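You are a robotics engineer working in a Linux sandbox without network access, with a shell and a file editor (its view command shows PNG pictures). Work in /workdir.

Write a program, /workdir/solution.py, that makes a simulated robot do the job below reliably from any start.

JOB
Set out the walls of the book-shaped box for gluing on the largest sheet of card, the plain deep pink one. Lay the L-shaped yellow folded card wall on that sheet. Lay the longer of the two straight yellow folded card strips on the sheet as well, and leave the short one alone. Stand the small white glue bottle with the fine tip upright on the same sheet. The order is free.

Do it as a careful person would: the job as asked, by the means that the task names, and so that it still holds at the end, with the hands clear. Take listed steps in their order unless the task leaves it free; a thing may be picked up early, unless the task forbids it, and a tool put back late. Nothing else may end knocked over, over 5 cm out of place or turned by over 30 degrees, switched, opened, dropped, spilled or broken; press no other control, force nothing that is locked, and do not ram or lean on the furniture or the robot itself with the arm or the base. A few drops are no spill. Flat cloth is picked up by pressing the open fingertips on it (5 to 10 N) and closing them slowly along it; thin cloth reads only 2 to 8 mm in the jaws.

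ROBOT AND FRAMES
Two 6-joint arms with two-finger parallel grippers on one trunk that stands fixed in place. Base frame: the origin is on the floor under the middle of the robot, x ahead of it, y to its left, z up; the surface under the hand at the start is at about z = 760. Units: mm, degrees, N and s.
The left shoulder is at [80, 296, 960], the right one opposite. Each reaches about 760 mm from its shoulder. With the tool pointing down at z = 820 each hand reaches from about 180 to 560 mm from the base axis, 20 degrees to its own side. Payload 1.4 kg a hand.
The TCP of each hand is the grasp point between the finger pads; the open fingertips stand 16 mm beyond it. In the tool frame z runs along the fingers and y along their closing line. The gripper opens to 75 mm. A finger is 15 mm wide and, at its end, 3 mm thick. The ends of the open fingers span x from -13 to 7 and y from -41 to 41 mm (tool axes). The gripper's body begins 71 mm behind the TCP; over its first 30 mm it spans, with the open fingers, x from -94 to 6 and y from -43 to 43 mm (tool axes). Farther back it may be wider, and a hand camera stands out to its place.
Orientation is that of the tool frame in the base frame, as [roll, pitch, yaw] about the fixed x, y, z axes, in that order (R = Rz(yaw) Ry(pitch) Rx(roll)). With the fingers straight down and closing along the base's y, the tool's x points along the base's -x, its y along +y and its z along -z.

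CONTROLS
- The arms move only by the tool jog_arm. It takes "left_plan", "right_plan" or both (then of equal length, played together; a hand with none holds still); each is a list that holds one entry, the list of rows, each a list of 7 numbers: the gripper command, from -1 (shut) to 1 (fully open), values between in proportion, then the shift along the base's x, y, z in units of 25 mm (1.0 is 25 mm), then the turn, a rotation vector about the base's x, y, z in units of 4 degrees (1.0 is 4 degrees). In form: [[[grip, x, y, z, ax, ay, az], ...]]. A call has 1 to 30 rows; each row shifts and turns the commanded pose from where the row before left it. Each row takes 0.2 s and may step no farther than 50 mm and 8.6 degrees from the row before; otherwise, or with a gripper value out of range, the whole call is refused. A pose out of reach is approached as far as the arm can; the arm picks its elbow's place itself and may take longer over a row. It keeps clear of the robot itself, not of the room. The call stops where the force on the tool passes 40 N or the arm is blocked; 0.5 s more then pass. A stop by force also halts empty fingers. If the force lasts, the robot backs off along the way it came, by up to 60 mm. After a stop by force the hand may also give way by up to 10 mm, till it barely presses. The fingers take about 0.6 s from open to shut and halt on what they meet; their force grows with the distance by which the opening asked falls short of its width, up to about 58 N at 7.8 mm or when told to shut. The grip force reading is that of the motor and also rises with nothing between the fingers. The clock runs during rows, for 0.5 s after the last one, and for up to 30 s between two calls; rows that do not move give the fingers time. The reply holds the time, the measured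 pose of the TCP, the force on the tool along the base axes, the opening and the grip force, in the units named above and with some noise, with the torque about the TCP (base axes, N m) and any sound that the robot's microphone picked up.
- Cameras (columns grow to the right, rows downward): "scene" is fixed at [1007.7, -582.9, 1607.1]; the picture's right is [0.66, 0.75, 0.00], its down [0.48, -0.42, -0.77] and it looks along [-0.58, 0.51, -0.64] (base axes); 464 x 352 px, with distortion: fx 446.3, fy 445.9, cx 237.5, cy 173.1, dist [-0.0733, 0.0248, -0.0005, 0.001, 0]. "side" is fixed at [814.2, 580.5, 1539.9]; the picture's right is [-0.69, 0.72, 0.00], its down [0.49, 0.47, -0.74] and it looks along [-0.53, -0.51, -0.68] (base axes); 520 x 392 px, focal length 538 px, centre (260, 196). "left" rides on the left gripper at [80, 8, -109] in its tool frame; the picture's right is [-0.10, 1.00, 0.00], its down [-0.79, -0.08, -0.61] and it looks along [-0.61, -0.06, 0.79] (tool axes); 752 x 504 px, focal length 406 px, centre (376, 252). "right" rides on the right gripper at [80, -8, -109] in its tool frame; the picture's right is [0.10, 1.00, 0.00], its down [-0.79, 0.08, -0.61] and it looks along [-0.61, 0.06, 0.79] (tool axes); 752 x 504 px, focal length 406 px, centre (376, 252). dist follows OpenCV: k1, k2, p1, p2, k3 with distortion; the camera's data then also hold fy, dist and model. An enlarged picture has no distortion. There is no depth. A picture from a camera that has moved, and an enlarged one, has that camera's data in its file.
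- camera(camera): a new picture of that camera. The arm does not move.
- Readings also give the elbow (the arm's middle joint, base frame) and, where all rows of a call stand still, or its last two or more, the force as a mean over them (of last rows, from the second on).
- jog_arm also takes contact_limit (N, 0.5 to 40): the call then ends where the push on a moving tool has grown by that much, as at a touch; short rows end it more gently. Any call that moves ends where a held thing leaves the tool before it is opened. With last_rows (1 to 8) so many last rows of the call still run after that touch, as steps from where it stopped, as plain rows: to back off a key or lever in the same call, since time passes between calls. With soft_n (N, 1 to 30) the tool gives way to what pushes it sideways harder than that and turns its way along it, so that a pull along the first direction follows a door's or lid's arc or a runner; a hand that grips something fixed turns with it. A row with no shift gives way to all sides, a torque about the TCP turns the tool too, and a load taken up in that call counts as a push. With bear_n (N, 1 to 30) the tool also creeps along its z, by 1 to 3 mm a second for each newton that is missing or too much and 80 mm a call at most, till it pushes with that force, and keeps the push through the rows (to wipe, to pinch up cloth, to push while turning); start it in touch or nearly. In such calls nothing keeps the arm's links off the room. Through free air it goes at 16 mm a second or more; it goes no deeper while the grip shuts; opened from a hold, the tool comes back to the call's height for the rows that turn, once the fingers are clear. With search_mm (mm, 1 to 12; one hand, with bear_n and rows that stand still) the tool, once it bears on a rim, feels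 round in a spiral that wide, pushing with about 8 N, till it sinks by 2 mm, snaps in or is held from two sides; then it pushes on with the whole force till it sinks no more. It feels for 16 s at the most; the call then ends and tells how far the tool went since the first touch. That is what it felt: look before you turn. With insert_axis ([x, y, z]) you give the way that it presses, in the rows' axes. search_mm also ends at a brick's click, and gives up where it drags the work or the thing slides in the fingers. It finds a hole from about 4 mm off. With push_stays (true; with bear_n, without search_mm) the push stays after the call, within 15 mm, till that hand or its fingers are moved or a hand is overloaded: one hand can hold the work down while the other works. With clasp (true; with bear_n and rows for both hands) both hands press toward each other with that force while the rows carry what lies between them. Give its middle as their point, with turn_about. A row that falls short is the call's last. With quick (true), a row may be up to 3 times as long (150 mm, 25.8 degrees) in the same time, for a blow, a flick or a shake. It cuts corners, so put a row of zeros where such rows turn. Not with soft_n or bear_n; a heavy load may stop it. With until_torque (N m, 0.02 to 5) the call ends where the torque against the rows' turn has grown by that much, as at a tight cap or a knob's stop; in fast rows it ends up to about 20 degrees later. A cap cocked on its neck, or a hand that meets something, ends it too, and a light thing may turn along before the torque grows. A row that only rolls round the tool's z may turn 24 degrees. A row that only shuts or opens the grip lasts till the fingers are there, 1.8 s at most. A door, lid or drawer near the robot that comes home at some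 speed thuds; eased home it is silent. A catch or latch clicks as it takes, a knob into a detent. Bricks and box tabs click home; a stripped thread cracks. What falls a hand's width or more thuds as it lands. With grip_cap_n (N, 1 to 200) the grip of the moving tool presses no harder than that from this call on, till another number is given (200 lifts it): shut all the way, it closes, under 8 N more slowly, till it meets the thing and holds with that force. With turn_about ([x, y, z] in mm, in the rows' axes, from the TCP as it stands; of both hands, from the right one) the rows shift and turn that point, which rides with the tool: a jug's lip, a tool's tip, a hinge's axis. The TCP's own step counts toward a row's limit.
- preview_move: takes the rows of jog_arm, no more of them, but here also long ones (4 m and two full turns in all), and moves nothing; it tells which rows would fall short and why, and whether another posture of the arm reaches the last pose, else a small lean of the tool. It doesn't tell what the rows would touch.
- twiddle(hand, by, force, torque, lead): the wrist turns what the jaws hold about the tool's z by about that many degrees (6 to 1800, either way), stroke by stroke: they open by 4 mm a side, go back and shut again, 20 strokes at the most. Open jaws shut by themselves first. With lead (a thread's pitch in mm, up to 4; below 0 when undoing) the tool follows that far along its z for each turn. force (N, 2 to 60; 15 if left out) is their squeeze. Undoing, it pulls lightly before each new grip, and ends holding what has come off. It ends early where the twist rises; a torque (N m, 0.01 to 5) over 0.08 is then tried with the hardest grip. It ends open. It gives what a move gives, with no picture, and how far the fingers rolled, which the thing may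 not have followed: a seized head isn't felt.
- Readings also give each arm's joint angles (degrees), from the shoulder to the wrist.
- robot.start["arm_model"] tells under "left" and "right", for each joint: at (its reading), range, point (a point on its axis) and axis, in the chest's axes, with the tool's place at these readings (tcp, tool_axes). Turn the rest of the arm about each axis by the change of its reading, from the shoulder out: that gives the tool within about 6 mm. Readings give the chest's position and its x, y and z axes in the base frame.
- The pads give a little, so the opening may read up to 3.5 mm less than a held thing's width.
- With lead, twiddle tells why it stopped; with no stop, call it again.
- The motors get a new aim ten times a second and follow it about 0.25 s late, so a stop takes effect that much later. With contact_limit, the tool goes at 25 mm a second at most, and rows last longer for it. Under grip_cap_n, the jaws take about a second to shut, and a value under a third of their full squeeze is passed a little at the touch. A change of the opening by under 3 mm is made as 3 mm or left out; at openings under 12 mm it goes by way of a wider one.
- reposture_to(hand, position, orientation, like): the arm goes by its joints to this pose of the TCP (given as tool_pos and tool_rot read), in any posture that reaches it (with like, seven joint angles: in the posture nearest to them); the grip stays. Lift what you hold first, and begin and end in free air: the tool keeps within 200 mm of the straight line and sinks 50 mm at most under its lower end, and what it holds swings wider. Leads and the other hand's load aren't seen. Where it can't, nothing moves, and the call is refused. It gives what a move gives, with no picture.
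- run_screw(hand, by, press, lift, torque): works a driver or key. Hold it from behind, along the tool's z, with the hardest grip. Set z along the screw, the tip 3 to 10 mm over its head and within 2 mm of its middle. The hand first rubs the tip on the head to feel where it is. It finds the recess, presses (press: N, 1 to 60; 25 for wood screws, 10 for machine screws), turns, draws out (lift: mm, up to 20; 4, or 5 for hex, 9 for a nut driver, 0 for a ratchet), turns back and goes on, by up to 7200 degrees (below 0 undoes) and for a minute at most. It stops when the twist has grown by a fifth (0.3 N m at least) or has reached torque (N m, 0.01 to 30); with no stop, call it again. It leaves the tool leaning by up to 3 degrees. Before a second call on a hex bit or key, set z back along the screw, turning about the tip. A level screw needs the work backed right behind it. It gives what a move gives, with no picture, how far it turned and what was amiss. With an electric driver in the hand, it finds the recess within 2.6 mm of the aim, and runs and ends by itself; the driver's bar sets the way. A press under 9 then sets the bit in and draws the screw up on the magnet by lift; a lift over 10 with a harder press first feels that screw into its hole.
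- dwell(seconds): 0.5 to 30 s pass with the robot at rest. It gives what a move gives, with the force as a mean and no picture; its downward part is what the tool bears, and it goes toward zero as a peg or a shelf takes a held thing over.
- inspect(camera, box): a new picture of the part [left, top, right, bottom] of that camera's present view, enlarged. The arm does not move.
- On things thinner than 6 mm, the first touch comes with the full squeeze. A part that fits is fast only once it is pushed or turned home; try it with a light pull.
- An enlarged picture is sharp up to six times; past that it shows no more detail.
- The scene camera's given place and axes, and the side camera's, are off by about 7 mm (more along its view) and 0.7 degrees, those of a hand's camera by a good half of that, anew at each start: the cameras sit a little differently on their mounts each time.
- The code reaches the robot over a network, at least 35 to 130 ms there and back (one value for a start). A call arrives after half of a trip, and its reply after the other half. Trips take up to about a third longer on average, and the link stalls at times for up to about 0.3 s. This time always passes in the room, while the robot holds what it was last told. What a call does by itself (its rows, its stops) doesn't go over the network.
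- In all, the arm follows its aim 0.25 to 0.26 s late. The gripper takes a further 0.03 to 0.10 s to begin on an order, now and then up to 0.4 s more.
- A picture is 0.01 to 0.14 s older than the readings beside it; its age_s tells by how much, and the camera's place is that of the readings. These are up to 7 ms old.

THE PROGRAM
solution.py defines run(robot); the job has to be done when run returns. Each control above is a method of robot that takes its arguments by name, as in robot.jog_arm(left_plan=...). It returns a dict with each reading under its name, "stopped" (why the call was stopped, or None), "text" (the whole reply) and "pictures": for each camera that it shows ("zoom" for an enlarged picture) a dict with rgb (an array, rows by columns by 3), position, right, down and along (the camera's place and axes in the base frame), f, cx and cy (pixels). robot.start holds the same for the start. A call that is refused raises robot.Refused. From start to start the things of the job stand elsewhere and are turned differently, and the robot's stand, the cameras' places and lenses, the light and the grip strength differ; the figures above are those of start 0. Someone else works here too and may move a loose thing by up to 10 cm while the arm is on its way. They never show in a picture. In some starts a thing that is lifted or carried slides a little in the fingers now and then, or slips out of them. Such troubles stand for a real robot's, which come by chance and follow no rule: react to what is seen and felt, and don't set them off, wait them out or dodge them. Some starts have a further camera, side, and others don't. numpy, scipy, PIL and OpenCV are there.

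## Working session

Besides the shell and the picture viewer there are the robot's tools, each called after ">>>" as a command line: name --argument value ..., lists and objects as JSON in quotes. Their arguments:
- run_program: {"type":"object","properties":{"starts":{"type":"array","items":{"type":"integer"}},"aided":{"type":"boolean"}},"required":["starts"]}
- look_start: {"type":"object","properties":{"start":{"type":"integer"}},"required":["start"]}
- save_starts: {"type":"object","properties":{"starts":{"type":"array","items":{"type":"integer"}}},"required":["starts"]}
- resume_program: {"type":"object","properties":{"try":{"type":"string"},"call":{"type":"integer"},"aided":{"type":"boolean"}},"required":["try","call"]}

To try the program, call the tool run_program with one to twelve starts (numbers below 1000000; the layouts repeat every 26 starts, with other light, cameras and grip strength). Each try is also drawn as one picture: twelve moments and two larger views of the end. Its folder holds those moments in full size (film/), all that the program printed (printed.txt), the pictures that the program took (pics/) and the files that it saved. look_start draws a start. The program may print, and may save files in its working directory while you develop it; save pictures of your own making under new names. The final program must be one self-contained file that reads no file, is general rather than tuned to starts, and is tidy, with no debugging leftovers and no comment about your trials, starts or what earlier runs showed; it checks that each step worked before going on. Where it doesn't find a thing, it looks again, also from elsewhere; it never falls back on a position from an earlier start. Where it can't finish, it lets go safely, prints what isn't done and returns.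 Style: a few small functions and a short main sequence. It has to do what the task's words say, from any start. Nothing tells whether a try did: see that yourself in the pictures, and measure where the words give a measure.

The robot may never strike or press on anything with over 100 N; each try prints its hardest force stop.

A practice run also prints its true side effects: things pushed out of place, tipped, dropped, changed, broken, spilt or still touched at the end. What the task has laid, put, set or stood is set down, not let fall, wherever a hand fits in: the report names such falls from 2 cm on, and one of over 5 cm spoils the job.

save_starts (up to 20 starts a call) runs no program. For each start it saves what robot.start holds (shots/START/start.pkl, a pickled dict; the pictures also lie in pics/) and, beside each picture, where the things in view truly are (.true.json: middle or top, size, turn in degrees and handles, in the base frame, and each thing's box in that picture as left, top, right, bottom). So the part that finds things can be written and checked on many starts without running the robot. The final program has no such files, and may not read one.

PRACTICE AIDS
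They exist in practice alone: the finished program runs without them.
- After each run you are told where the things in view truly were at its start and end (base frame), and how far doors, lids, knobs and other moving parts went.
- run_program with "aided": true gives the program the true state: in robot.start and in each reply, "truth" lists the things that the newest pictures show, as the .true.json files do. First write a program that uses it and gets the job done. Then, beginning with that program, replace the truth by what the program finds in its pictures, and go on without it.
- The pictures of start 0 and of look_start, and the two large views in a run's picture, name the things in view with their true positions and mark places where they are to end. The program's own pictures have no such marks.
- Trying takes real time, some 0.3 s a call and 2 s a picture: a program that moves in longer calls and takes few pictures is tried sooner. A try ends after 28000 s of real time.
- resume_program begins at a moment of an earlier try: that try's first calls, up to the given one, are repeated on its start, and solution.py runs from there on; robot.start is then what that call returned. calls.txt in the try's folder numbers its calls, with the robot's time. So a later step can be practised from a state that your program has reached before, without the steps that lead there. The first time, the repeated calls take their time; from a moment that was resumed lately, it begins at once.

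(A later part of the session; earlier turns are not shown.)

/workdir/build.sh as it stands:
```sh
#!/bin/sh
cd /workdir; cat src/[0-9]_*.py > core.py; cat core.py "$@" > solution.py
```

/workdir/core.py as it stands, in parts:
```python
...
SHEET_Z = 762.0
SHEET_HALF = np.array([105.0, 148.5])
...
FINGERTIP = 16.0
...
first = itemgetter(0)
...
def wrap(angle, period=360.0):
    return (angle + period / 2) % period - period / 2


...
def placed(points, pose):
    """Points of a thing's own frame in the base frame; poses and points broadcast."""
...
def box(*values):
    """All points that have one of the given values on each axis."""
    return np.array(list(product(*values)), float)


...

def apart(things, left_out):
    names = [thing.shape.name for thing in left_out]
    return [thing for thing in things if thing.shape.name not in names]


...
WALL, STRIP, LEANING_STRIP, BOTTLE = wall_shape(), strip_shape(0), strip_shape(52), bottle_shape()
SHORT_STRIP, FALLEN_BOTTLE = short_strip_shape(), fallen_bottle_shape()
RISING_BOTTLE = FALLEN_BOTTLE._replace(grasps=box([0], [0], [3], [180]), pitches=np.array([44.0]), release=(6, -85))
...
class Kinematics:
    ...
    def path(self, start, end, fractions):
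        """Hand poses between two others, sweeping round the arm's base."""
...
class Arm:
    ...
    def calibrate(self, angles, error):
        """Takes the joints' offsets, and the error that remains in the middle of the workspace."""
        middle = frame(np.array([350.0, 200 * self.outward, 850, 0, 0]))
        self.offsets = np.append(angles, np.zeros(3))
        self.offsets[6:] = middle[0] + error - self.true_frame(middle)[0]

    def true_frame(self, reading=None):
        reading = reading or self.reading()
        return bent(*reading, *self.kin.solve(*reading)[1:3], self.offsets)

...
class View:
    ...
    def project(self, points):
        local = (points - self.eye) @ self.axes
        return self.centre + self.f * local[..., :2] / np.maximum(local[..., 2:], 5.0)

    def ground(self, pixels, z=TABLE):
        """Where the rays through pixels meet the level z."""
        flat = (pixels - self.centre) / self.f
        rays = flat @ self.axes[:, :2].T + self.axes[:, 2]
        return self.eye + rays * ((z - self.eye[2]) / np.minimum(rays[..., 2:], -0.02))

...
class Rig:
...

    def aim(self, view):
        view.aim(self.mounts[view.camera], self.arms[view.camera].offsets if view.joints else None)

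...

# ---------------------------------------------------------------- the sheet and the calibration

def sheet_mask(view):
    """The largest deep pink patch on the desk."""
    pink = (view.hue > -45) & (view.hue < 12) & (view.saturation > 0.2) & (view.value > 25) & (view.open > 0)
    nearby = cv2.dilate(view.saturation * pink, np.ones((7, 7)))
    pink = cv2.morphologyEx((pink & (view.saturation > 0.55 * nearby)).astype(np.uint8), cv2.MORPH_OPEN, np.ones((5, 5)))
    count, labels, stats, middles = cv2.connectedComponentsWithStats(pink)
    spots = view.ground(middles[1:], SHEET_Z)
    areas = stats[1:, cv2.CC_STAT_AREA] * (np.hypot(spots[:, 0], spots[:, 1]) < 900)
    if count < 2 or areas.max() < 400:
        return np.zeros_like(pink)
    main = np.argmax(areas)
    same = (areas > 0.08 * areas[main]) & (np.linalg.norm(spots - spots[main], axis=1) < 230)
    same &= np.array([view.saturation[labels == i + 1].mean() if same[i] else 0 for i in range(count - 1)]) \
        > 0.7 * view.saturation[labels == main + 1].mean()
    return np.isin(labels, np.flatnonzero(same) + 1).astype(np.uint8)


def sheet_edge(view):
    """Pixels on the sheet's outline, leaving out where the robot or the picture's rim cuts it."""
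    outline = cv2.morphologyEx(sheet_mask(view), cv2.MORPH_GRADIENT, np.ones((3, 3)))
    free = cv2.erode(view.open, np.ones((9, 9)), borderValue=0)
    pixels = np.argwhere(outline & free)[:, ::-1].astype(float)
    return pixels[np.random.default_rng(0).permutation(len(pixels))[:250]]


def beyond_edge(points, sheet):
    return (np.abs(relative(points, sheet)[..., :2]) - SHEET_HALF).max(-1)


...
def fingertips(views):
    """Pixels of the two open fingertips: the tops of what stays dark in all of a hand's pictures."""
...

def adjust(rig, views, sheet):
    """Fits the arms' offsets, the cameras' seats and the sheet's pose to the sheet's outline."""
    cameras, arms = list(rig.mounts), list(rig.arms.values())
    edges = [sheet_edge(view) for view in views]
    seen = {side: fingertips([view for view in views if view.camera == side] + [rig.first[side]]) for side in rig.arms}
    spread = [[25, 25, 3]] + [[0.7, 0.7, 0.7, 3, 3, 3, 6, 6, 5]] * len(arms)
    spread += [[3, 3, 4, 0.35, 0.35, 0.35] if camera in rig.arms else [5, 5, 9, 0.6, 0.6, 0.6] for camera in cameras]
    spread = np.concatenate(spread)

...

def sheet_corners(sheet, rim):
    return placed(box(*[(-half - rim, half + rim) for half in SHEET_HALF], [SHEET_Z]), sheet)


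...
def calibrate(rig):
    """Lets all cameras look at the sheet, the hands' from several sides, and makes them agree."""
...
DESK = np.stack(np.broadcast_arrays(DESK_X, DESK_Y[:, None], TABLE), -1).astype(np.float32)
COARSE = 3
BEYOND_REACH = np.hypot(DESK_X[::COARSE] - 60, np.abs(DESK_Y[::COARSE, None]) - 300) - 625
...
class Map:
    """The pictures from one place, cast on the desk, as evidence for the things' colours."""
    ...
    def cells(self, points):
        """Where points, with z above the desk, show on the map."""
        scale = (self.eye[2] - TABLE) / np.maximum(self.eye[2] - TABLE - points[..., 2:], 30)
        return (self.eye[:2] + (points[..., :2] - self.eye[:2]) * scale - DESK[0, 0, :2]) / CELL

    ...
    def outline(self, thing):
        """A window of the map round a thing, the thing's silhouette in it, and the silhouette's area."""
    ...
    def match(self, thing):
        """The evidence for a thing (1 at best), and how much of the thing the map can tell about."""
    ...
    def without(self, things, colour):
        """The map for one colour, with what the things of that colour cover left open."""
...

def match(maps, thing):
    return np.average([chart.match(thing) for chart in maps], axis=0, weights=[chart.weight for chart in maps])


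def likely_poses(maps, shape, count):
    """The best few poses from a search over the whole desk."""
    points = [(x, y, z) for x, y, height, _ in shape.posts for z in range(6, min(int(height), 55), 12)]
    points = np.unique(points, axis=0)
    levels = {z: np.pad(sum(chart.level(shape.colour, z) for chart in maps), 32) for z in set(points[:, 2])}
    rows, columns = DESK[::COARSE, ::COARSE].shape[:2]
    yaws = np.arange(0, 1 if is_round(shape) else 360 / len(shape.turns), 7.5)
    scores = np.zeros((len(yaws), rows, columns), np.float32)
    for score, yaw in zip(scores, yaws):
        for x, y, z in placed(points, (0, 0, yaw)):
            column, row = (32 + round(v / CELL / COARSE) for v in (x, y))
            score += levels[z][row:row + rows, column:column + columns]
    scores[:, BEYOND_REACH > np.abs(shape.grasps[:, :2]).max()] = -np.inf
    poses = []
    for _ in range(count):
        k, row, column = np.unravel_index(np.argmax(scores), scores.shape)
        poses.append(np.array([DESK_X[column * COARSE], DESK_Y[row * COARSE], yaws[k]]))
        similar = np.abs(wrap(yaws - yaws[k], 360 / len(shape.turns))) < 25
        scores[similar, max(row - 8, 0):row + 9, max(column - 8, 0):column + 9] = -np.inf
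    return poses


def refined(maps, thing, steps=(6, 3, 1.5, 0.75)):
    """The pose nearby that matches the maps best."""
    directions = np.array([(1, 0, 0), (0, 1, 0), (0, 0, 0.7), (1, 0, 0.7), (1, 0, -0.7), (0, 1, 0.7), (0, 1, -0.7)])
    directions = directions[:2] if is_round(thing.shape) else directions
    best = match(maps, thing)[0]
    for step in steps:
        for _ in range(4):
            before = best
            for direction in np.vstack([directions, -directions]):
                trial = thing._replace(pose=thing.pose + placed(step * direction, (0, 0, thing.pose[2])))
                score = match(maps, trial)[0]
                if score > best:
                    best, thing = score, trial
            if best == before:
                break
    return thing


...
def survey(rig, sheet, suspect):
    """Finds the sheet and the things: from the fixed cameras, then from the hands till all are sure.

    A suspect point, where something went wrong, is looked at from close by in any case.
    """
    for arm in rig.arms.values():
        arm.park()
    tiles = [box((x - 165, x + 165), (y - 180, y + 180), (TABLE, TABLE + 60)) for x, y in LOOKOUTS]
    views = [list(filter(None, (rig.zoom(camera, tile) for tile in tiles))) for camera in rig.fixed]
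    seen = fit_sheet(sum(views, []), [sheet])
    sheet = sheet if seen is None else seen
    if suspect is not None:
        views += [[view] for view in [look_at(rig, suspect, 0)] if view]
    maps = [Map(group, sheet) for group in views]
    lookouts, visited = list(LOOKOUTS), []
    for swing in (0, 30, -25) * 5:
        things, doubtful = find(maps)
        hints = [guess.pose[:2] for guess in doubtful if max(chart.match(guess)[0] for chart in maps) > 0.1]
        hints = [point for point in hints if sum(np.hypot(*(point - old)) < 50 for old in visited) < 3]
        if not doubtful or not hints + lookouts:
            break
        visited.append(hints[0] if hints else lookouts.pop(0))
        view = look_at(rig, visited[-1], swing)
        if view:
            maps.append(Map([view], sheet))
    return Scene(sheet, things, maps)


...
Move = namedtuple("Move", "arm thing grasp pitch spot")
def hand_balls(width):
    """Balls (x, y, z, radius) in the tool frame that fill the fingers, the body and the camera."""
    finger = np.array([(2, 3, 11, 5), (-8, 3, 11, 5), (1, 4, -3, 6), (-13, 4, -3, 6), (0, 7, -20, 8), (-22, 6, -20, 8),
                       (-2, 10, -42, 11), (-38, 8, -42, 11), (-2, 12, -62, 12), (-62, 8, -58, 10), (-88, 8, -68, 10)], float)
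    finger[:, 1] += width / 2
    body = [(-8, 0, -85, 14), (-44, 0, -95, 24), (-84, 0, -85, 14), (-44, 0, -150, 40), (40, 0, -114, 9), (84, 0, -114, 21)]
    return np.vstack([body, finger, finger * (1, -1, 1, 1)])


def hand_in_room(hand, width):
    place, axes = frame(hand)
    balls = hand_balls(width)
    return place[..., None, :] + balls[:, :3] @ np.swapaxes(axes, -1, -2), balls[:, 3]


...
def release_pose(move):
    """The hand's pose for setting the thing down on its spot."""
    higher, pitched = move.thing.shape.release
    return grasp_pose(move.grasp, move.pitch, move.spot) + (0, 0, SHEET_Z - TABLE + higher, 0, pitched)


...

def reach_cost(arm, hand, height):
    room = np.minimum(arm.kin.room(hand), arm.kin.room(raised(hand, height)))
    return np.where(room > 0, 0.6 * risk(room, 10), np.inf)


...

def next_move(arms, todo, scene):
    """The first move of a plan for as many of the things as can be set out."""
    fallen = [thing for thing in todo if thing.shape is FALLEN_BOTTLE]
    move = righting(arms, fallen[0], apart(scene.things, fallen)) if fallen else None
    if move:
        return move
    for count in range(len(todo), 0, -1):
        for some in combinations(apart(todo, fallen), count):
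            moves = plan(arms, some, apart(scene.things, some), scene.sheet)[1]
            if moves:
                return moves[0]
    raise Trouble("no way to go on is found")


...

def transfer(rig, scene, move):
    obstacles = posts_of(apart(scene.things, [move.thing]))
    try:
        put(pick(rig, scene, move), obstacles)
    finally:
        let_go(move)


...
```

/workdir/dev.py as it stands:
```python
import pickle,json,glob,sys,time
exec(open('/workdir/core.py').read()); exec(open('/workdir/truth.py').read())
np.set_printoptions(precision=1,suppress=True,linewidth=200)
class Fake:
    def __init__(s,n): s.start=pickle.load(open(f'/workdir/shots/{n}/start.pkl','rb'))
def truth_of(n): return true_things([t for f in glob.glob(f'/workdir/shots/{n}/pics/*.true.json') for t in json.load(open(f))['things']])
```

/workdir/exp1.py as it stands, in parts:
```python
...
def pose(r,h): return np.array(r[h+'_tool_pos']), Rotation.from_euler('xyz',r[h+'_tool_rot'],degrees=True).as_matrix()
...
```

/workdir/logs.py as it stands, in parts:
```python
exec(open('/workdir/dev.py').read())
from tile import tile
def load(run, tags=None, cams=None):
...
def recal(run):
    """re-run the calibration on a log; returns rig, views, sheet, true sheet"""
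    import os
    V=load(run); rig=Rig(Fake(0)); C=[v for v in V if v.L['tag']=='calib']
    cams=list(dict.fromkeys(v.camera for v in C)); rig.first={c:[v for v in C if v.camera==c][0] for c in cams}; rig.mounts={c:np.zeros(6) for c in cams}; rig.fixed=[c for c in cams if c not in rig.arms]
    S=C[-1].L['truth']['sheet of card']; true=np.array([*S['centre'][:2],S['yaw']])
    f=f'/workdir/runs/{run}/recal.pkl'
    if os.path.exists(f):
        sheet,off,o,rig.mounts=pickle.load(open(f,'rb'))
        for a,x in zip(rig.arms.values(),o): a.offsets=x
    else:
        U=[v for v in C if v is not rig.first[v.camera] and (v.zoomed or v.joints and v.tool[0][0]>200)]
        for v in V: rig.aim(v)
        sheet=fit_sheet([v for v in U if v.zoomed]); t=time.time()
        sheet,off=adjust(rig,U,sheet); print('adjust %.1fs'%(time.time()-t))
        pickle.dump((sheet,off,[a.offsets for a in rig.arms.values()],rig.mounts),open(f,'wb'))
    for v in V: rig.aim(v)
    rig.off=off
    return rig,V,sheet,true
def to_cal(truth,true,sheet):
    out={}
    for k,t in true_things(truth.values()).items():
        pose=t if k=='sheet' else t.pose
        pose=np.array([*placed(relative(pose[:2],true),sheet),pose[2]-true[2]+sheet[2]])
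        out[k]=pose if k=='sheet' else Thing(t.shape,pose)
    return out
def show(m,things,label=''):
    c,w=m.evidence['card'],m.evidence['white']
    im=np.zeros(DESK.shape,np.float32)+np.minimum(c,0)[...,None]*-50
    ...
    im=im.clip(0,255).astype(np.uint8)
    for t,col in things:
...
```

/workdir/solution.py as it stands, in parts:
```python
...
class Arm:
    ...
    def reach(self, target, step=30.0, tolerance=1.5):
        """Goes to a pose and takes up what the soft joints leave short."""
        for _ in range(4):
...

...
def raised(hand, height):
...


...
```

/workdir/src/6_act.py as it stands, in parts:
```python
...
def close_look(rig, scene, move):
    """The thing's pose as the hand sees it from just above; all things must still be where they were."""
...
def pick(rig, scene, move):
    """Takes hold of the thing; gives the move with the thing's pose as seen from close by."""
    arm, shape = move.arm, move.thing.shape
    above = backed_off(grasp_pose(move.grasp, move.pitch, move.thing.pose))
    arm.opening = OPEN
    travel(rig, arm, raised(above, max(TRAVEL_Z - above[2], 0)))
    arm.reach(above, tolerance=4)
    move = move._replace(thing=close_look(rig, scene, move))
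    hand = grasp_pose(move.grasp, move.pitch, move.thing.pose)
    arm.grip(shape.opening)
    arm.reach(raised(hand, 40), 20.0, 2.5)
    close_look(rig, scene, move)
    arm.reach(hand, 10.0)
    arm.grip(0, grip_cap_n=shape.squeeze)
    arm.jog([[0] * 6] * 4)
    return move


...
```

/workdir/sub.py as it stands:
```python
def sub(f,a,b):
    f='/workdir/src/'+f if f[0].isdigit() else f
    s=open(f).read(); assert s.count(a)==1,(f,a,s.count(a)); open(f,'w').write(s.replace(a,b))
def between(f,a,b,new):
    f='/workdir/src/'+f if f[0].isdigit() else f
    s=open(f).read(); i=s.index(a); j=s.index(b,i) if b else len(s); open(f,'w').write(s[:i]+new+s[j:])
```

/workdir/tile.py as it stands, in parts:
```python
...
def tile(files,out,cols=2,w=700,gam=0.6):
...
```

```bash
cd /workdir; cat > t.py <<'EOF'
exec(open('logs.py').read())
ims=[]
for run in ('013_start336','012_start267'):
    V=[v for v in load(run,['move'],['left','right']) if 'bottle' in v.L['tag']][:2]
    for v in V:
        sheet=v.L['sheet']; S=v.L['truth']['sheet of card']; T=to_cal(v.L['truth'],np.array([*S['centre'][:2],sheet[2]+wrap(S['yaw']-sheet[2],180)]),sheet)
        m=Map([v],sheet); t=refined([m],T['bottle'],(3,1.5,.75)); print(run,m.match(t),t.pose-T['bottle'].pose)
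        im=show(m,[(t,(0,0,255))]); c=m.cells(np.array([*t.pose[:2],20.])); 
        ims+=[v.rgb[...,::-1].copy(), cv2.getRectSubPix(im,(380,255),(im.shape[1]-c[1],im.shape[0]-c[0]))]
tile(ims,'v/a.png',4,470,.8)
EOF
python t.py
```

```text
013_start336 (np.float64(0.4124802809495192), np.float64(0.6509908866608934)) [-0.   2.2  0. ]
013_start336 (np.float64(-0.046720965288874663), np.float64(0.47977733515175247)) [-3.  -1.5  0. ]
012_start267 (np.float64(0.3806276561757014), np.float64(0.5882026792082738)) [-9.  -1.6  0. ]
012_start267 (np.float64(0.12068407677656767), np.float64(0.4719760920038286)) [-3.8  4.5  0. ]
```

View /workdir/v/a.png

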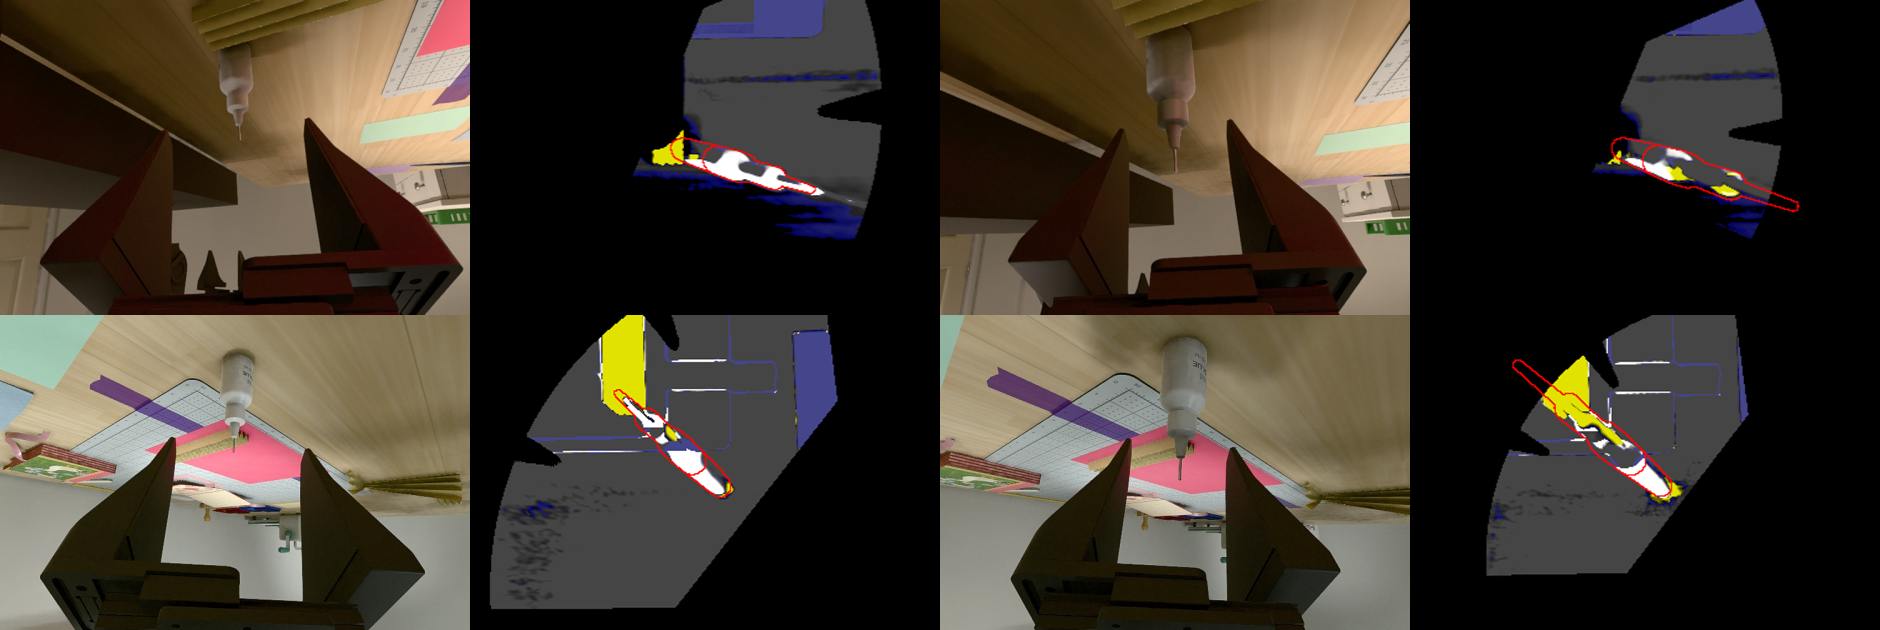

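```bash
cd /workdir; cat > tmoved.py <<'EOF'
import pickle,glob,sys,numpy as np
n=0
for f in sorted(glob.glob('runs/*/log.pkl')):
    if len(sys.argv)>1 and not any(a in f for a in sys.argv[1:]): continue
    L=pickle.load(open(f,'rb'))
    if not L or not isinstance(L[0],dict) or not L[0].get('truth'): continue
    n+=1; last={}; tags={}
    for e in L:
        for k,t in e['truth'].items():
            if k in ('card blank',): continue
            c=np.array(t['centre'][:2])
            if k in last and np.linalg.norm(c-last[k])>6:
                key={'folded card corner':'wall','long folded card strip':'strip','fine-tip glue bottle':'bottle'}.get(k,'?')
                if not any(key in x for x in tags[k]|{e['tag']}): print(f[5:17],k,last[k],c,tags[k],e['tag'])
            if k not in last or np.linalg.norm(c-last[k])>6: tags[k]=set()
            tags[k].add(e['tag']); tags[k]={x for x in tags[k] if x[-1:]==e['tag'][-1:] or x.startswith('move')}; last[k]=c
print(n,'runs')
EOF
python tmoved.py | cut -c1-200 | head -30
```

```text
007_start15/ long folded card strip [ 406. -177.] [ 406. -188.] {'move bottle'} move bottle
012_start283 long folded card strip [ 356. -176.] [ 356. -168.] {'move1 bottle', 'move0 wall'} move1 bottle
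40 runs
```

```bash
cd /workdir; cat > t.py <<'EOF'
from sub import *
sub('6_act.py','''    arm.reach(raised(hand, 40), 20.0, 2.5)
    close_look(rig, scene, move)
''','''    arm.reach(raised(hand, 40), 20.0, 2.5)
''')
EOF
python t.py; ./build.sh; wc solution.py; awk 'length>120{print FILENAME":"FNR": "length}' src/*.py; python -m pyflakes solution.py 2>&1 | head; python - <<'EOF'
import ast,re
s=open('/workdir/solution.py').read(); t=ast.parse(s)
names=[n.name for n in ast.walk(t) if isinstance(n,(ast.FunctionDef,ast.ClassDef))]+[x.id for n in t.body if isinstance(n,ast.Assign) for tg in n.targets for x in ast.walk(tg) if isinstance(x,ast.Name)]+[a.asname or a.name for n in t.body if isinstance(n,(ast.Import,ast.ImportFrom)) for a in n.names]
print([n for n in names if len(re.findall(r'\b'+n+r'\b',s))<2])
print(sorted([(n.end_lineno-n.lineno+1,n.name) for n in ast.walk(t) if isinstance(n,ast.FunctionDef)])[-12:], len([n for n in ast.walk(t) if isinstance(n,ast.FunctionDef)]))
EOF
grep -nE '^.{121,}' solution.py
```

```text
 1203  7173 57533 solution.py
src/3_view.py:147: 121
src/3_view.py:186: 125
src/4_find.py:99: 131
src/4_find.py:103: 125
src/5_plan.py:9: 125
src/5_plan.py:11: 124
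src/5_plan.py:101: 123
src/5_plan.py:119: 122
src/6_act.py:10: 122
python3.13: No module named pyflakes
['run']
[(16, 'refined'), (16, 'white_evidence'), (17, 'close_look'), (18, '__init__'), (19, 'best_moves'), (19, 'find'), (19, 'fit_sheet'), (20, 'likely_poses'), (23, 'run'), (23, 'solve'), (26, 'survey'), (35, 'adjust')] 120
476:    pink = cv2.morphologyEx((pink & (view.saturation > 0.55 * nearby)).astype(np.uint8), cv2.MORPH_OPEN, np.ones((5, 5)))
515:    rough = [[*placed((SHEET_HALF - np.roll(size, quarter) / 2) * corner, (*middle, yaw + 90 * quarter)), yaw + 90 * quarter]
705:        return cv2.warpAffine(smooth, matrix, DESK[::COARSE, ::COARSE].shape[1::-1], flags=cv2.WARP_INVERSE_MAP | cv2.INTER_LINEAR)
709:        hulls = [cv2.convexHull(self.cells(placed(part, thing.pose)).astype(np.float32))[:, 0] for part in thing.shape.parts]
871:                       (-2, 10, -42, 11), (-38, 8, -42, 11), (-2, 12, -62, 12), (-62, 8, -58, 10), (-88, 8, -68, 10)], float)
873:    body = [(-8, 0, -85, 14), (-44, 0, -95, 24), (-84, 0, -85, 14), (-44, 0, -150, 40), (40, 0, -114, 9), (84, 0, -114, 21)]
963:        options += [(total[g, p], Move(arm, thing, grasps[g], shape.pitches[p], None)) for g, p in np.argwhere(total < 12)]
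981:    table = np.array([base + reach_cost(move.arm, release_pose(move._replace(spot=spots)), 70) for base, move in options])
1099:        maps = [chart.without(apart(scene.things, [thing]), thing.shape.colour) for chart in [close, *fresh, *scene.maps]]
```

```bash
cd /workdir; cat > t.py <<'EOF'
from sub import *
sub('3_view.py','''    nearby = cv2.dilate(view.saturation * pink, np.ones((7, 7)))
    pink = cv2.morphologyEx((pink & (view.saturation > 0.55 * nearby)).astype(np.uint8), cv2.MORPH_OPEN, np.ones((5, 5)))
''','''    pink &= view.saturation > 0.55 * cv2.dilate(view.saturation * pink, np.ones((7, 7)))
    pink = cv2.morphologyEx(np.uint8(pink), cv2.MORPH_OPEN, np.ones((5, 5)))
''')
sub('3_view.py','''    same &= np.array([view.saturation[labels == i + 1].mean() if same[i] else 0 for i in range(count - 1)]) \\
        > 0.7 * view.saturation[labels == main + 1].mean()
''','''    depths = np.bincount(labels.ravel(), view.saturation.ravel())[1:] / stats[1:, cv2.CC_STAT_AREA]
    same &= depths > 0.7 * depths[main]
''')
sub('3_view.py','''    rough = [[*placed((SHEET_HALF - np.roll(size, quarter) / 2) * corner, (*middle, yaw + 90 * quarter)), yaw + 90 * quarter]
             for quarter, corner in product((0, 1), product((-1, 1), repeat=2))]
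''','''    rough = [[*placed((SHEET_HALF - np.array(sides) / 2) * corner, (*middle, angle)), angle]
             for sides, angle in ((size, yaw), (size[::-1], yaw + 90)) for corner in box((-1, 1), (-1, 1))]
''')
between('3_view.py','def adjust(','def sheet_corners','''def fingertip_errors(rig, side, pixels):
    """How many pixels the fingertips show away from where the camera's seat has them."""
    view = rig.first[side]
    rig.aim(view)
    place, axes = rig.arms[side].true_frame(view.tool)
    return (view.project(place + box([3.5], (-39, 39), [FINGERTIP]) @ axes.T) - pixels).ravel()


def adjust(rig, views, sheet):
    """Fits the arms' offsets, the cameras' seats and the sheet's pose to the sheet's outline.

    Gives the sheet's pose, and for each picture how far its outline still lies off.
    """
    edges = [sheet_edge(view) for view in views]
    tips = {side: fingertips([view for view in views if view.camera == side] + [rig.first[side]]) for side in rig.arms}
    spread = np.concatenate([SHEET_SPREAD, *(ARM_SPREAD for _ in rig.arms),
                             *(HAND_SEAT_SPREAD if camera in rig.arms else SEAT_SPREAD for camera in rig.mounts)])

    def edge_errors(scaled):
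        rig.calibrate((scaled * spread)[3:])
        for view in views:
            rig.aim(view)
        pose = sheet + (scaled * spread)[:3]
        return [beyond_edge(view.ground(edge, SHEET_Z), pose) for view, edge in zip(views, edges)]

    def misfit(scaled, softness):
        errors = np.concatenate(edge_errors(scaled))
        errors = np.sign(errors) * softness * np.sqrt(np.log1p((errors / softness) ** 2)) / 5
        astray = [fingertip_errors(rig, side, pixels) for side, pixels in tips.items() if pixels is not None]
        return np.concatenate([errors, 20 * np.tanh(np.ravel(astray) / 30), scaled])

    scaled = np.zeros(len(spread))
    for softness in (20, 5, 2):
        scaled = least_squares(misfit, scaled, args=(softness,), max_nfev=15).x
    misfits = [np.median(np.abs(errors)) for errors in edge_errors(scaled) if len(errors)]
    return sheet + (scaled * spread)[:3], np.array(misfits)


''')
sub('3_view.py','''    def aim(self, view):
''','''    def calibrate(self, values):
        """Takes nine values for each arm, then six for each camera's seat."""
        offsets, mounts = np.split(values, [9 * len(self.arms)])
        for arm, own in zip(self.arms.values(), offsets.reshape(-1, 9)):
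            arm.calibrate(own[:6], own[6:])
        self.mounts = dict(zip(self.mounts, mounts.reshape(-1, 6)))

    def aim(self, view):
''')
sub('3_view.py','''the sheet and the calibration

''','''the sheet and the calibration

SHEET_SPREAD = [25, 25, 3]
ARM_SPREAD = [0.7, 0.7, 0.7, 3, 3, 3, 6, 6, 5]
SEAT_SPREAD = [5, 5, 9, 0.6, 0.6, 0.6]
HAND_SEAT_SPREAD = [3, 3, 4, 0.35, 0.35, 0.35]


''')
sub('4_find.py','''        return cv2.warpAffine(smooth, matrix, DESK[::COARSE, ::COARSE].shape[1::-1], flags=cv2.WARP_INVERSE_MAP | cv2.INTER_LINEAR)
''','''        return cv2.warpAffine(smooth, matrix, BEYOND_REACH.shape[::-1], flags=cv2.WARP_INVERSE_MAP | cv2.INTER_LINEAR)
''')
sub('4_find.py','rows, columns = DESK[::COARSE, ::COARSE].shape[:2]','rows, columns = BEYOND_REACH.shape')
sub('4_find.py','''        hulls = [cv2.convexHull(self.cells(placed(part, thing.pose)).astype(np.float32))[:, 0] for part in thing.shape.parts]
''','''        hulls = [cv2.convexHull(np.float32(self.cells(placed(part, thing.pose))))[:, 0] for part in thing.shape.parts]
''')
sub('4_find.py','''    maps = [Map(group, sheet) for group in views]
''','''    maps = [Map(group, sheet) for group in views if group]
''')
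between('5_plan.py','    finger = np.array([(2, 3','    return np.vstack([body','''    finger = np.array([(2, 3, 11, 5), (-8, 3, 11, 5), (1, 4, -3, 6), (-13, 4, -3, 6), (0, 7, -20, 8),
                       (-22, 6, -20, 8), (-2, 10, -42, 11), (-38, 8, -42, 11), (-2, 12, -62, 12),
                       (-62, 8, -58, 10), (-88, 8, -68, 10)]) + (0, width / 2, 0, 0)
    body = [(-8, 0, -85, 14), (-44, 0, -95, 24), (-84, 0, -85, 14), (-44, 0, -150, 40),
            (40, 0, -114, 9), (84, 0, -114, 21)]
''')
sub('5_plan.py','''        options += [(total[g, p], Move(arm, thing, grasps[g], shape.pitches[p], None)) for g, p in np.argwhere(total < 12)]
''','''        for g, p in np.argwhere(total < 12):
            options.append((total[g, p], Move(arm, thing, grasps[g], shape.pitches[p], None)))
''')
sub('5_plan.py','''    table = np.array([base + reach_cost(move.arm, release_pose(move._replace(spot=spots)), 70) for base, move in options])
''','''    table = np.array([base + reach_cost(move.arm, release_pose(move._replace(spot=spots)), 70)
                      for base, move in options])
''')
sub('6_act.py','''        maps = [chart.without(apart(scene.things, [thing]), thing.shape.colour) for chart in [close, *fresh, *scene.maps]]
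''','''        others = apart(scene.things, [thing])
        maps = [chart.without(others, thing.shape.colour) for chart in [close, *fresh, *scene.maps]]
''')
sub('5_plan.py','def hand_in_room(hand, width):\n','def hand_in_room(hand, width):\n    """The middles of those balls in the base frame, and their radii."""\n')
sub('5_plan.py','def reach_cost(arm, hand, height):\n','def reach_cost(arm, hand, height):\n    """The cost of nearness to the arm\'s limits, at a pose and this much above it."""\n')
sub('6_act.py','def transfer(rig, scene, move):\n','def transfer(rig, scene, move):\n    """Carries a move out; however it goes, the hand ends open and clear of the things."""\n')
sub('3_view.py','def beyond_edge(points, sheet):\n','def beyond_edge(points, sheet):\n    """How far points lie outside the sheet; below zero they are on it."""\n')
sub('4_find.py','def match(maps, thing):\n','def match(maps, thing):\n    """The weighted mean of the maps\' evidence for a thing."""\n')
sub('4_find.py','''    return np.average([chart.match(thing) for chart in maps], axis=0, weights=[chart.weight for chart in maps])
''','''    return np.average([chart.match(thing)[0] for chart in maps], weights=[chart.weight for chart in maps])
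''')
sub('4_find.py','best = match(maps, thing)[0]','best = match(maps, thing)')
sub('4_find.py','score = match(maps, trial)[0]','score = match(maps, trial)')
sub('1_shapes.py','def apart(things, left_out):\n','def apart(things, left_out):\n    """The things other than those left out."""\n')
EOF
cp core.py /tmp/core_old.py; python t.py; ./build.sh; grep -nE '^.{121,}' solution.py; cat > t2.py <<'EOF'
import sys,os
src=open('logs.py').read()
for core in ('/tmp/core_old.py','/workdir/core.py'):
    g={}; exec(src.replace("exec(open('/workdir/dev.py').read())",open('dev.py').read().replace('/workdir/core.py',core)),g)
    for run in ('013_start336','012_start276'):
        f=f'runs/{run}/recal.pkl'
        if os.path.exists(f): os.remove(f)
        rig,V,sheet,true=g['recal'](run); os.remove(f); print(sheet,rig.off,rig.arms['left'].offsets)
    maps,G,sheet,T=g['maps_of']('013_start336','survey0'); sure,_=g['find'](maps); print(sheet,[t.pose for t in sure])
    m=g['next_move'](list(rig.arms.values()),[t for t in sure if t.shape is not g['SHORT_STRIP']],g['Scene'](sheet,sure,maps)); print(m.arm.side,m.grasp,m.pitch,m.spot)
EOF
python t2.py
```

```text
adjust 2.3s
[534.3 -49.9   0.2] [0.7 0.8 0.6 1.  0.7 0.6 0.7 0.9 0.7 1. ] [ 0.6 -0.6  0.6  0.6  0.2  2.1  1.9 -3.9 -4.4]
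adjust 1.8s
[ 626.4 -130.7  -44.7] [0.7 0.9 1.  0.8 0.8 0.9 0.6 0.9] [ 0.1  0.  -0.1 -2.  -1.3 -0.8 -7.7  3.7 -1.6]
[534.2 -49.9   0.2] [array([353.7, -90.4,   0. ]), array([319.3, 125.5, 269.5]), array([259.1, 550.7,  90. ]), array([ 278., -125.,    0.])]
right [-20.   83.5   4.  180. ] 37.0 [544.3 -81.9 180.2]
adjust 2.4s
[534.3 -49.9   0.2] [0.7 0.8 0.6 1.  0.7 0.6 0.7 0.9 0.7 1. ] [ 0.6 -0.6  0.6  0.6  0.2  2.1  1.9 -3.9 -4.4]
adjust 1.8s
[ 626.4 -130.7  -44.7] [0.7 0.9 1.  0.8 0.8 0.9 0.6 0.9] [ 0.1  0.  -0.1 -2.  -1.3 -0.8 -7.7  3.7 -1.6]
[534.2 -49.9   0.2] [array([353.7, -90.4,   0. ]), array([319.3, 125.5, 269.5]), array([259.1, 550.7,  90. ]), array([ 278., -125.,    0.])]
right [-20.   83.5   4.  180. ] 37.0 [544.3 -81.9 180.2]
```

>>> run_program --starts '[1040,1041,1042,1043,1044,1045,1046,1047,1048,1049,1050,1051]'

```text
start 1040: the program ran to its end; ended at 232 s after 152 calls; force stops 0; side effects: none; picture: runs/014_start1040/film.png
truly, at the start (base frame, mm): folded card corner middle [330.0, 368.0, 770.0], turned 125.0 degrees; sheet of card middle [530.0, 50.0, 762.0], turned 0.0 degrees; long folded card strip middle [356.0, 13.0, 768.0], turned 0.0 degrees; fine-tip glue bottle middle [369.0, -58.0, 801.0], turned -161.0 degrees; yellow fold middle [324.0, 292.0, 783.0], turned to 0.0 degrees (shut -4.0, open 15.0); yellow fold middle [324.0, 292.0, 780.0], turned to 0.0 degrees (shut -6.0, open 14.0); yellow fold middle [279.0, 294.0, 782.0], turned to 0.0 degrees (shut -5.0, open 16.0); yellow fold middle [324.0, 293.0, 776.0], turned to 0.0 degrees (shut -6.0, open 11.0); yellow fold middle [324.0, 293.0, 773.0], turned to 0.0 degrees (shut -5.0, open 9.0); yellow fold middle [368.0, 322.0, 795.0], turned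 to 0.0 degrees (shut -9.0, open 23.0); yellow fold middle [279.0, 295.0, 776.0], turned to 0.0 degrees (shut -6.0, open 12.0); yellow fold middle [324.0, 293.0, 769.0], turned to 0.0 degrees (shut -4.0, open 8.0); yellow fold middle [279.0, 295.0, 772.0], turned to 0.0 degrees (shut -5.0, open 9.0); yellow fold middle [258.0, 325.0, 791.0], turned to 0.0 degrees (shut -8.0, open 21.0); yellow fold middle [369.0, 323.0, 789.0], turned to 0.0 degrees (shut -7.0, open 15.0); yellow fold middle [324.0, 293.0, 766.0], turned to 0.0 degrees (shut -4.0, open 6.0)
truly, at the end (base frame, mm): folded card corner middle [523.0, 24.0, 771.0], turned 1.0 degrees; sheet of card middle [530.0, 50.0, 762.0], turned 0.0 degrees; long folded card strip middle [536.0, 163.0, 769.0], turned 0.0 degrees; fine-tip glue bottle middle [535.0, -41.0, 803.0], turned 146.0 degrees; yellow fold middle [236.0, 593.0, 765.0], turned to 0.0 degrees (shut -40.0, open 40.0); yellow fold middle [250.0, 593.0, 765.0], turned to 0.0 degrees (shut -40.0, open 40.0); yellow fold middle [265.0, 593.0, 765.0], turned to 0.0 degrees (shut -40.0, open 40.0); yellow fold middle [236.0, 650.0, 765.0], turned to 0.0 degrees (shut -67.0, open 109.0); short folded card strip middle [250.0, 650.0, 765.0], turned -90.0 degrees; yellow fold middle [265.0, 650.0, 765.0], turned to -0.0 degrees (shut -67.0, open 109.0); yellow fold middle [279.0, 650.0, 765.0], turned to 0.0 degrees (shut -67.0, open 109.0)
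truly, parts that move: yellow fold turns from -4 (shut) to 15 (open) degrees: 0 at the start, 0 to 0 on the way, -0 at the end; yellow fold turns from -6 (shut) to 14 (open) degrees: 0 at the start, 0 to 0 on the way, -0 at the end; yellow fold turns from -5 (shut) to 16 (open) degrees: 0 at the start, 0 to 0 on the way, 0 at the end; yellow fold turns from -6 (shut) to 11 (open) degrees: 0 at the start, 0 to 0 on the way, -0 at the end; yellow fold turns from -5 (shut) to 9 (open) degrees: 0 at the start, 0 to 0 on the way, -0 at the end; yellow fold turns from -9 (shut) to 23 (open) degrees: 0 at the start, 0 to 0 on the way, -0 at the end; yellow fold turns from -6 (shut) to 12 (open) degrees: 0 at the start, 0 to 0 on the way, 0 at the end; yellow fold turns from -4 (shut) to 8 (open) degrees: 0 at the start, 0 to 0 on the way, -0 at the end
All three things are on the sheet.

start 1041: the program ran to its end; ended at 215 s after 153 calls; force stops 0; side effects: none; picture: runs/014_start1041/film.png
truly, at the start (base frame, mm): folded card corner middle [322.0, 117.0, 769.0], turned 25.0 degrees; sheet of card middle [530.0, -50.0, 762.0], turned 0.0 degrees; long folded card strip middle [356.0, -87.0, 768.0], turned 0.0 degrees; fine-tip glue bottle middle [338.0, -161.0, 801.0], turned -10.0 degrees; yellow fold middle [292.0, 37.0, 805.0], turned to 0.0 degrees (shut -9.0, open 23.0); yellow fold middle [294.0, 36.0, 797.0], turned to 0.0 degrees (shut -7.0, open 15.0); yellow fold middle [271.0, 86.0, 794.0], turned to 0.0 degrees (shut -9.0, open 23.0); yellow fold middle [271.0, 86.0, 788.0], turned to 0.0 degrees (shut -7.0, open 15.0); yellow fold middle [294.0, 35.0, 788.0], turned to 0.0 degrees (shut -6.0, open 14.0); yellow fold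 middle [271.0, 85.0, 782.0], turned to 0.0 degrees (shut -6.0, open 14.0); yellow fold middle [295.0, 35.0, 781.0], turned to 0.0 degrees (shut -6.0, open 12.0); yellow fold middle [272.0, 85.0, 777.0], turned to 0.0 degrees (shut -6.0, open 12.0); yellow fold middle [295.0, 35.0, 774.0], turned to 0.0 degrees (shut -5.0, open 11.0); yellow fold middle [295.0, 35.0, 768.0], turned to 0.0 degrees (shut -5.0, open 9.0); yellow fold middle [249.0, 136.0, 782.0], turned to 0.0 degrees (shut -4.0, open 15.0); yellow fold middle [295.0, 35.0, 763.0], turned to 0.0 degrees (shut -4.0, open 8.0)
truly, at the end (base frame, mm): folded card corner middle [512.0, -18.0, 771.0], turned 0.0 degrees; sheet of card middle [530.0, -50.0, 762.0], turned 0.0 degrees; long folded card strip middle [530.0, -62.0, 769.0], turned 58.0 degrees; fine-tip glue bottle middle [554.0, -143.0, 803.0], turned -70.0 degrees; yellow fold middle [236.0, 493.0, 765.0], turned to 0.0 degrees (shut -40.0, open 40.0); yellow fold middle [236.0, 550.0, 765.0], turned to 0.0 degrees (shut -67.0, open 109.0); yellow fold middle [250.0, 493.0, 765.0], turned to 0.0 degrees (shut -40.0, open 40.0); short folded card strip middle [250.0, 550.0, 765.0], turned -90.0 degrees; yellow fold middle [264.0, 493.0, 765.0], turned to 0.0 degrees (shut -40.0, open 40.0); yellow fold middle [265.0, 550.0, 765.0], turned to -0.0 degrees (shut -67.0, open 109.0); yellow fold middle [279.0, 550.0, 765.0], turned to 0.0 degrees (shut -67.0, open 109.0); yellow fold middle [265.0, 607.0, 765.0], turned to 0.0 degrees (shut -40.0, open 40.0); card blank middle [475.0, -410.0, 760.0], turned -88.0 degrees
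truly, parts that move: yellow fold turns from -9 (shut) to 23 (open) degrees: 0 at the start, 0 to 0 on the way, 0 at the end; yellow fold turns from -7 (shut) to 15 (open) degrees: 0 at the start, 0 to 0 on the way, 0 at the end; yellow fold turns from -9 (shut) to 23 (open) degrees: 0 at the start, 0 to 0 on the way, 0 at the end; yellow fold turns from -7 (shut) to 15 (open) degrees: 0 at the start, 0 to 0 on the way, 0 at the end; yellow fold turns from -6 (shut) to 14 (open) degrees: 0 at the start, 0 to 0 on the way, 0 at the end; yellow fold turns from -6 (shut) to 14 (open) degrees: 0 at the start, 0 to 0 on the way, 0 at the end; yellow fold turns from -6 (shut) to 12 (open) degrees: 0 at the start, 0 to 0 on the way, 0 at the end; yellow fold turns from -6 (shut) to 12 (open) degrees: 0 at the start, 0 to 0 on the way, 0 at the end
All three things are on the sheet.

start 1042: the program ran to its end; ended at 235 s after 153 calls; force stops 0; side effects: none; picture: runs/014_start1042/film.png
truly, at the start (base frame, mm): folded card corner middle [314.0, 174.0, 769.0], turned 28.0 degrees; sheet of card middle [530.0, 50.0, 762.0], turned 0.0 degrees; long folded card strip middle [356.0, 13.0, 768.0], turned 0.0 degrees; fine-tip glue bottle middle [241.0, -103.0, 801.0], turned -25.0 degrees; yellow fold middle [290.0, 92.0, 805.0], turned to 0.0 degrees (shut -9.0, open 23.0); yellow fold middle [265.0, 141.0, 794.0], turned to 0.0 degrees (shut -9.0, open 23.0); yellow fold middle [291.0, 92.0, 797.0], turned to 0.0 degrees (shut -7.0, open 15.0); yellow fold middle [265.0, 140.0, 788.0], turned to 0.0 degrees (shut -7.0, open 15.0); yellow fold middle [291.0, 91.0, 788.0], turned to 0.0 degrees (shut -6.0, open 14.0); yellow fold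 middle [266.0, 140.0, 782.0], turned to 0.0 degrees (shut -6.0, open 14.0); yellow fold middle [266.0, 139.0, 777.0], turned to 0.0 degrees (shut -6.0, open 12.0); yellow fold middle [292.0, 91.0, 781.0], turned to 0.0 degrees (shut -6.0, open 12.0); yellow fold middle [240.0, 189.0, 782.0], turned to 0.0 degrees (shut -4.0, open 15.0); yellow fold middle [266.0, 139.0, 771.0], turned to 0.0 degrees (shut -5.0, open 11.0); yellow fold middle [240.0, 188.0, 780.0], turned to 0.0 degrees (shut -6.0, open 14.0); yellow fold middle [292.0, 91.0, 774.0], turned to 0.0 degrees (shut -5.0, open 11.0)
truly, at the end (base frame, mm): folded card corner middle [524.0, 83.0, 771.0], turned 1.0 degrees; sheet of card middle [530.0, 50.0, 762.0], turned 0.0 degrees; long folded card strip middle [538.0, -57.0, 769.0], turned 0.0 degrees; fine-tip glue bottle middle [563.0, 64.0, 803.0], turned 92.0 degrees; yellow fold middle [236.0, 593.0, 765.0], turned to 0.0 degrees (shut -40.0, open 40.0); yellow fold middle [250.0, 593.0, 765.0], turned to 0.0 degrees (shut -40.0, open 40.0); yellow fold middle [265.0, 593.0, 765.0], turned to 0.0 degrees (shut -40.0, open 40.0); yellow fold middle [236.0, 650.0, 765.0], turned to 0.0 degrees (shut -67.0, open 109.0); short folded card strip middle [250.0, 650.0, 765.0], turned -90.0 degrees; yellow fold middle [265.0, 650.0, 765.0], turned to -0.0 degrees (shut -67.0, open 109.0); yellow fold middle [279.0, 650.0, 765.0], turned to 0.0 degrees (shut -67.0, open 109.0)
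truly, parts that move: yellow fold turns from -9 (shut) to 23 (open) degrees: 0 at the start, 0 to 0 on the way, 0 at the end; yellow fold turns from -9 (shut) to 23 (open) degrees: 0 at the start, 0 to 0 on the way, 0 at the end; yellow fold turns from -7 (shut) to 15 (open) degrees: 0 at the start, 0 to 0 on the way, 0 at the end; yellow fold turns from -7 (shut) to 15 (open) degrees: 0 at the start, 0 to 0 on the way, 0 at the end; yellow fold turns from -6 (shut) to 14 (open) degrees: 0 at the start, 0 to 0 on the way, 0 at the end; yellow fold turns from -6 (shut) to 14 (open) degrees: 0 at the start, 0 to 0 on the way, 0 at the end; yellow fold turns from -6 (shut) to 12 (open) degrees: 0 at the start, 0 to 0 on the way, 0 at the end; yellow fold turns from -6 (shut) to 12 (open) degrees: 0 at the start, 0 to 0 on the way, 0 at the end
All three things are on the sheet.

start 1043: the program ran to its end; ended at 222 s after 155 calls; force stops 0; side effects: none; picture: runs/014_start1043/film.png
truly, at the start (base frame, mm): folded card corner middle [356.0, 219.0, 769.0], turned -179.0 degrees; sheet of card middle [580.0, 0.0, 762.0], turned 0.0 degrees; long folded card strip middle [406.0, -37.0, 768.0], turned 0.0 degrees; fine-tip glue bottle middle [399.0, -197.0, 801.0], turned 92.0 degrees; yellow fold middle [315.0, 137.0, 801.0], turned to 0.0 degrees (shut -8.0, open 21.0); yellow fold middle [352.0, 137.0, 791.0], turned to 0.0 degrees (shut -8.0, open 21.0); yellow fold middle [351.0, 137.0, 786.0], turned to 0.0 degrees (shut -6.0, open 14.0); yellow fold middle [313.0, 137.0, 793.0], turned to 0.0 degrees (shut -6.0, open 14.0); yellow fold middle [389.0, 136.0, 782.0], turned to 0.0 degrees (shut -5.0, open 16.0); yellow fold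 middle [350.0, 137.0, 780.0], turned to 0.0 degrees (shut -6.0, open 12.0); yellow fold middle [388.0, 136.0, 779.0], turned to 0.0 degrees (shut -6.0, open 14.0); yellow fold middle [313.0, 137.0, 785.0], turned to 0.0 degrees (shut -6.0, open 12.0); yellow fold middle [350.0, 137.0, 775.0], turned to 0.0 degrees (shut -5.0, open 10.0); yellow fold middle [415.0, 172.0, 782.0], turned to 0.0 degrees (shut -4.0, open 15.0); yellow fold middle [388.0, 136.0, 775.0], turned to 0.0 degrees (shut -6.0, open 12.0); yellow fold middle [415.0, 173.0, 780.0], turned to 0.0 degrees (shut -6.0, open 14.0)
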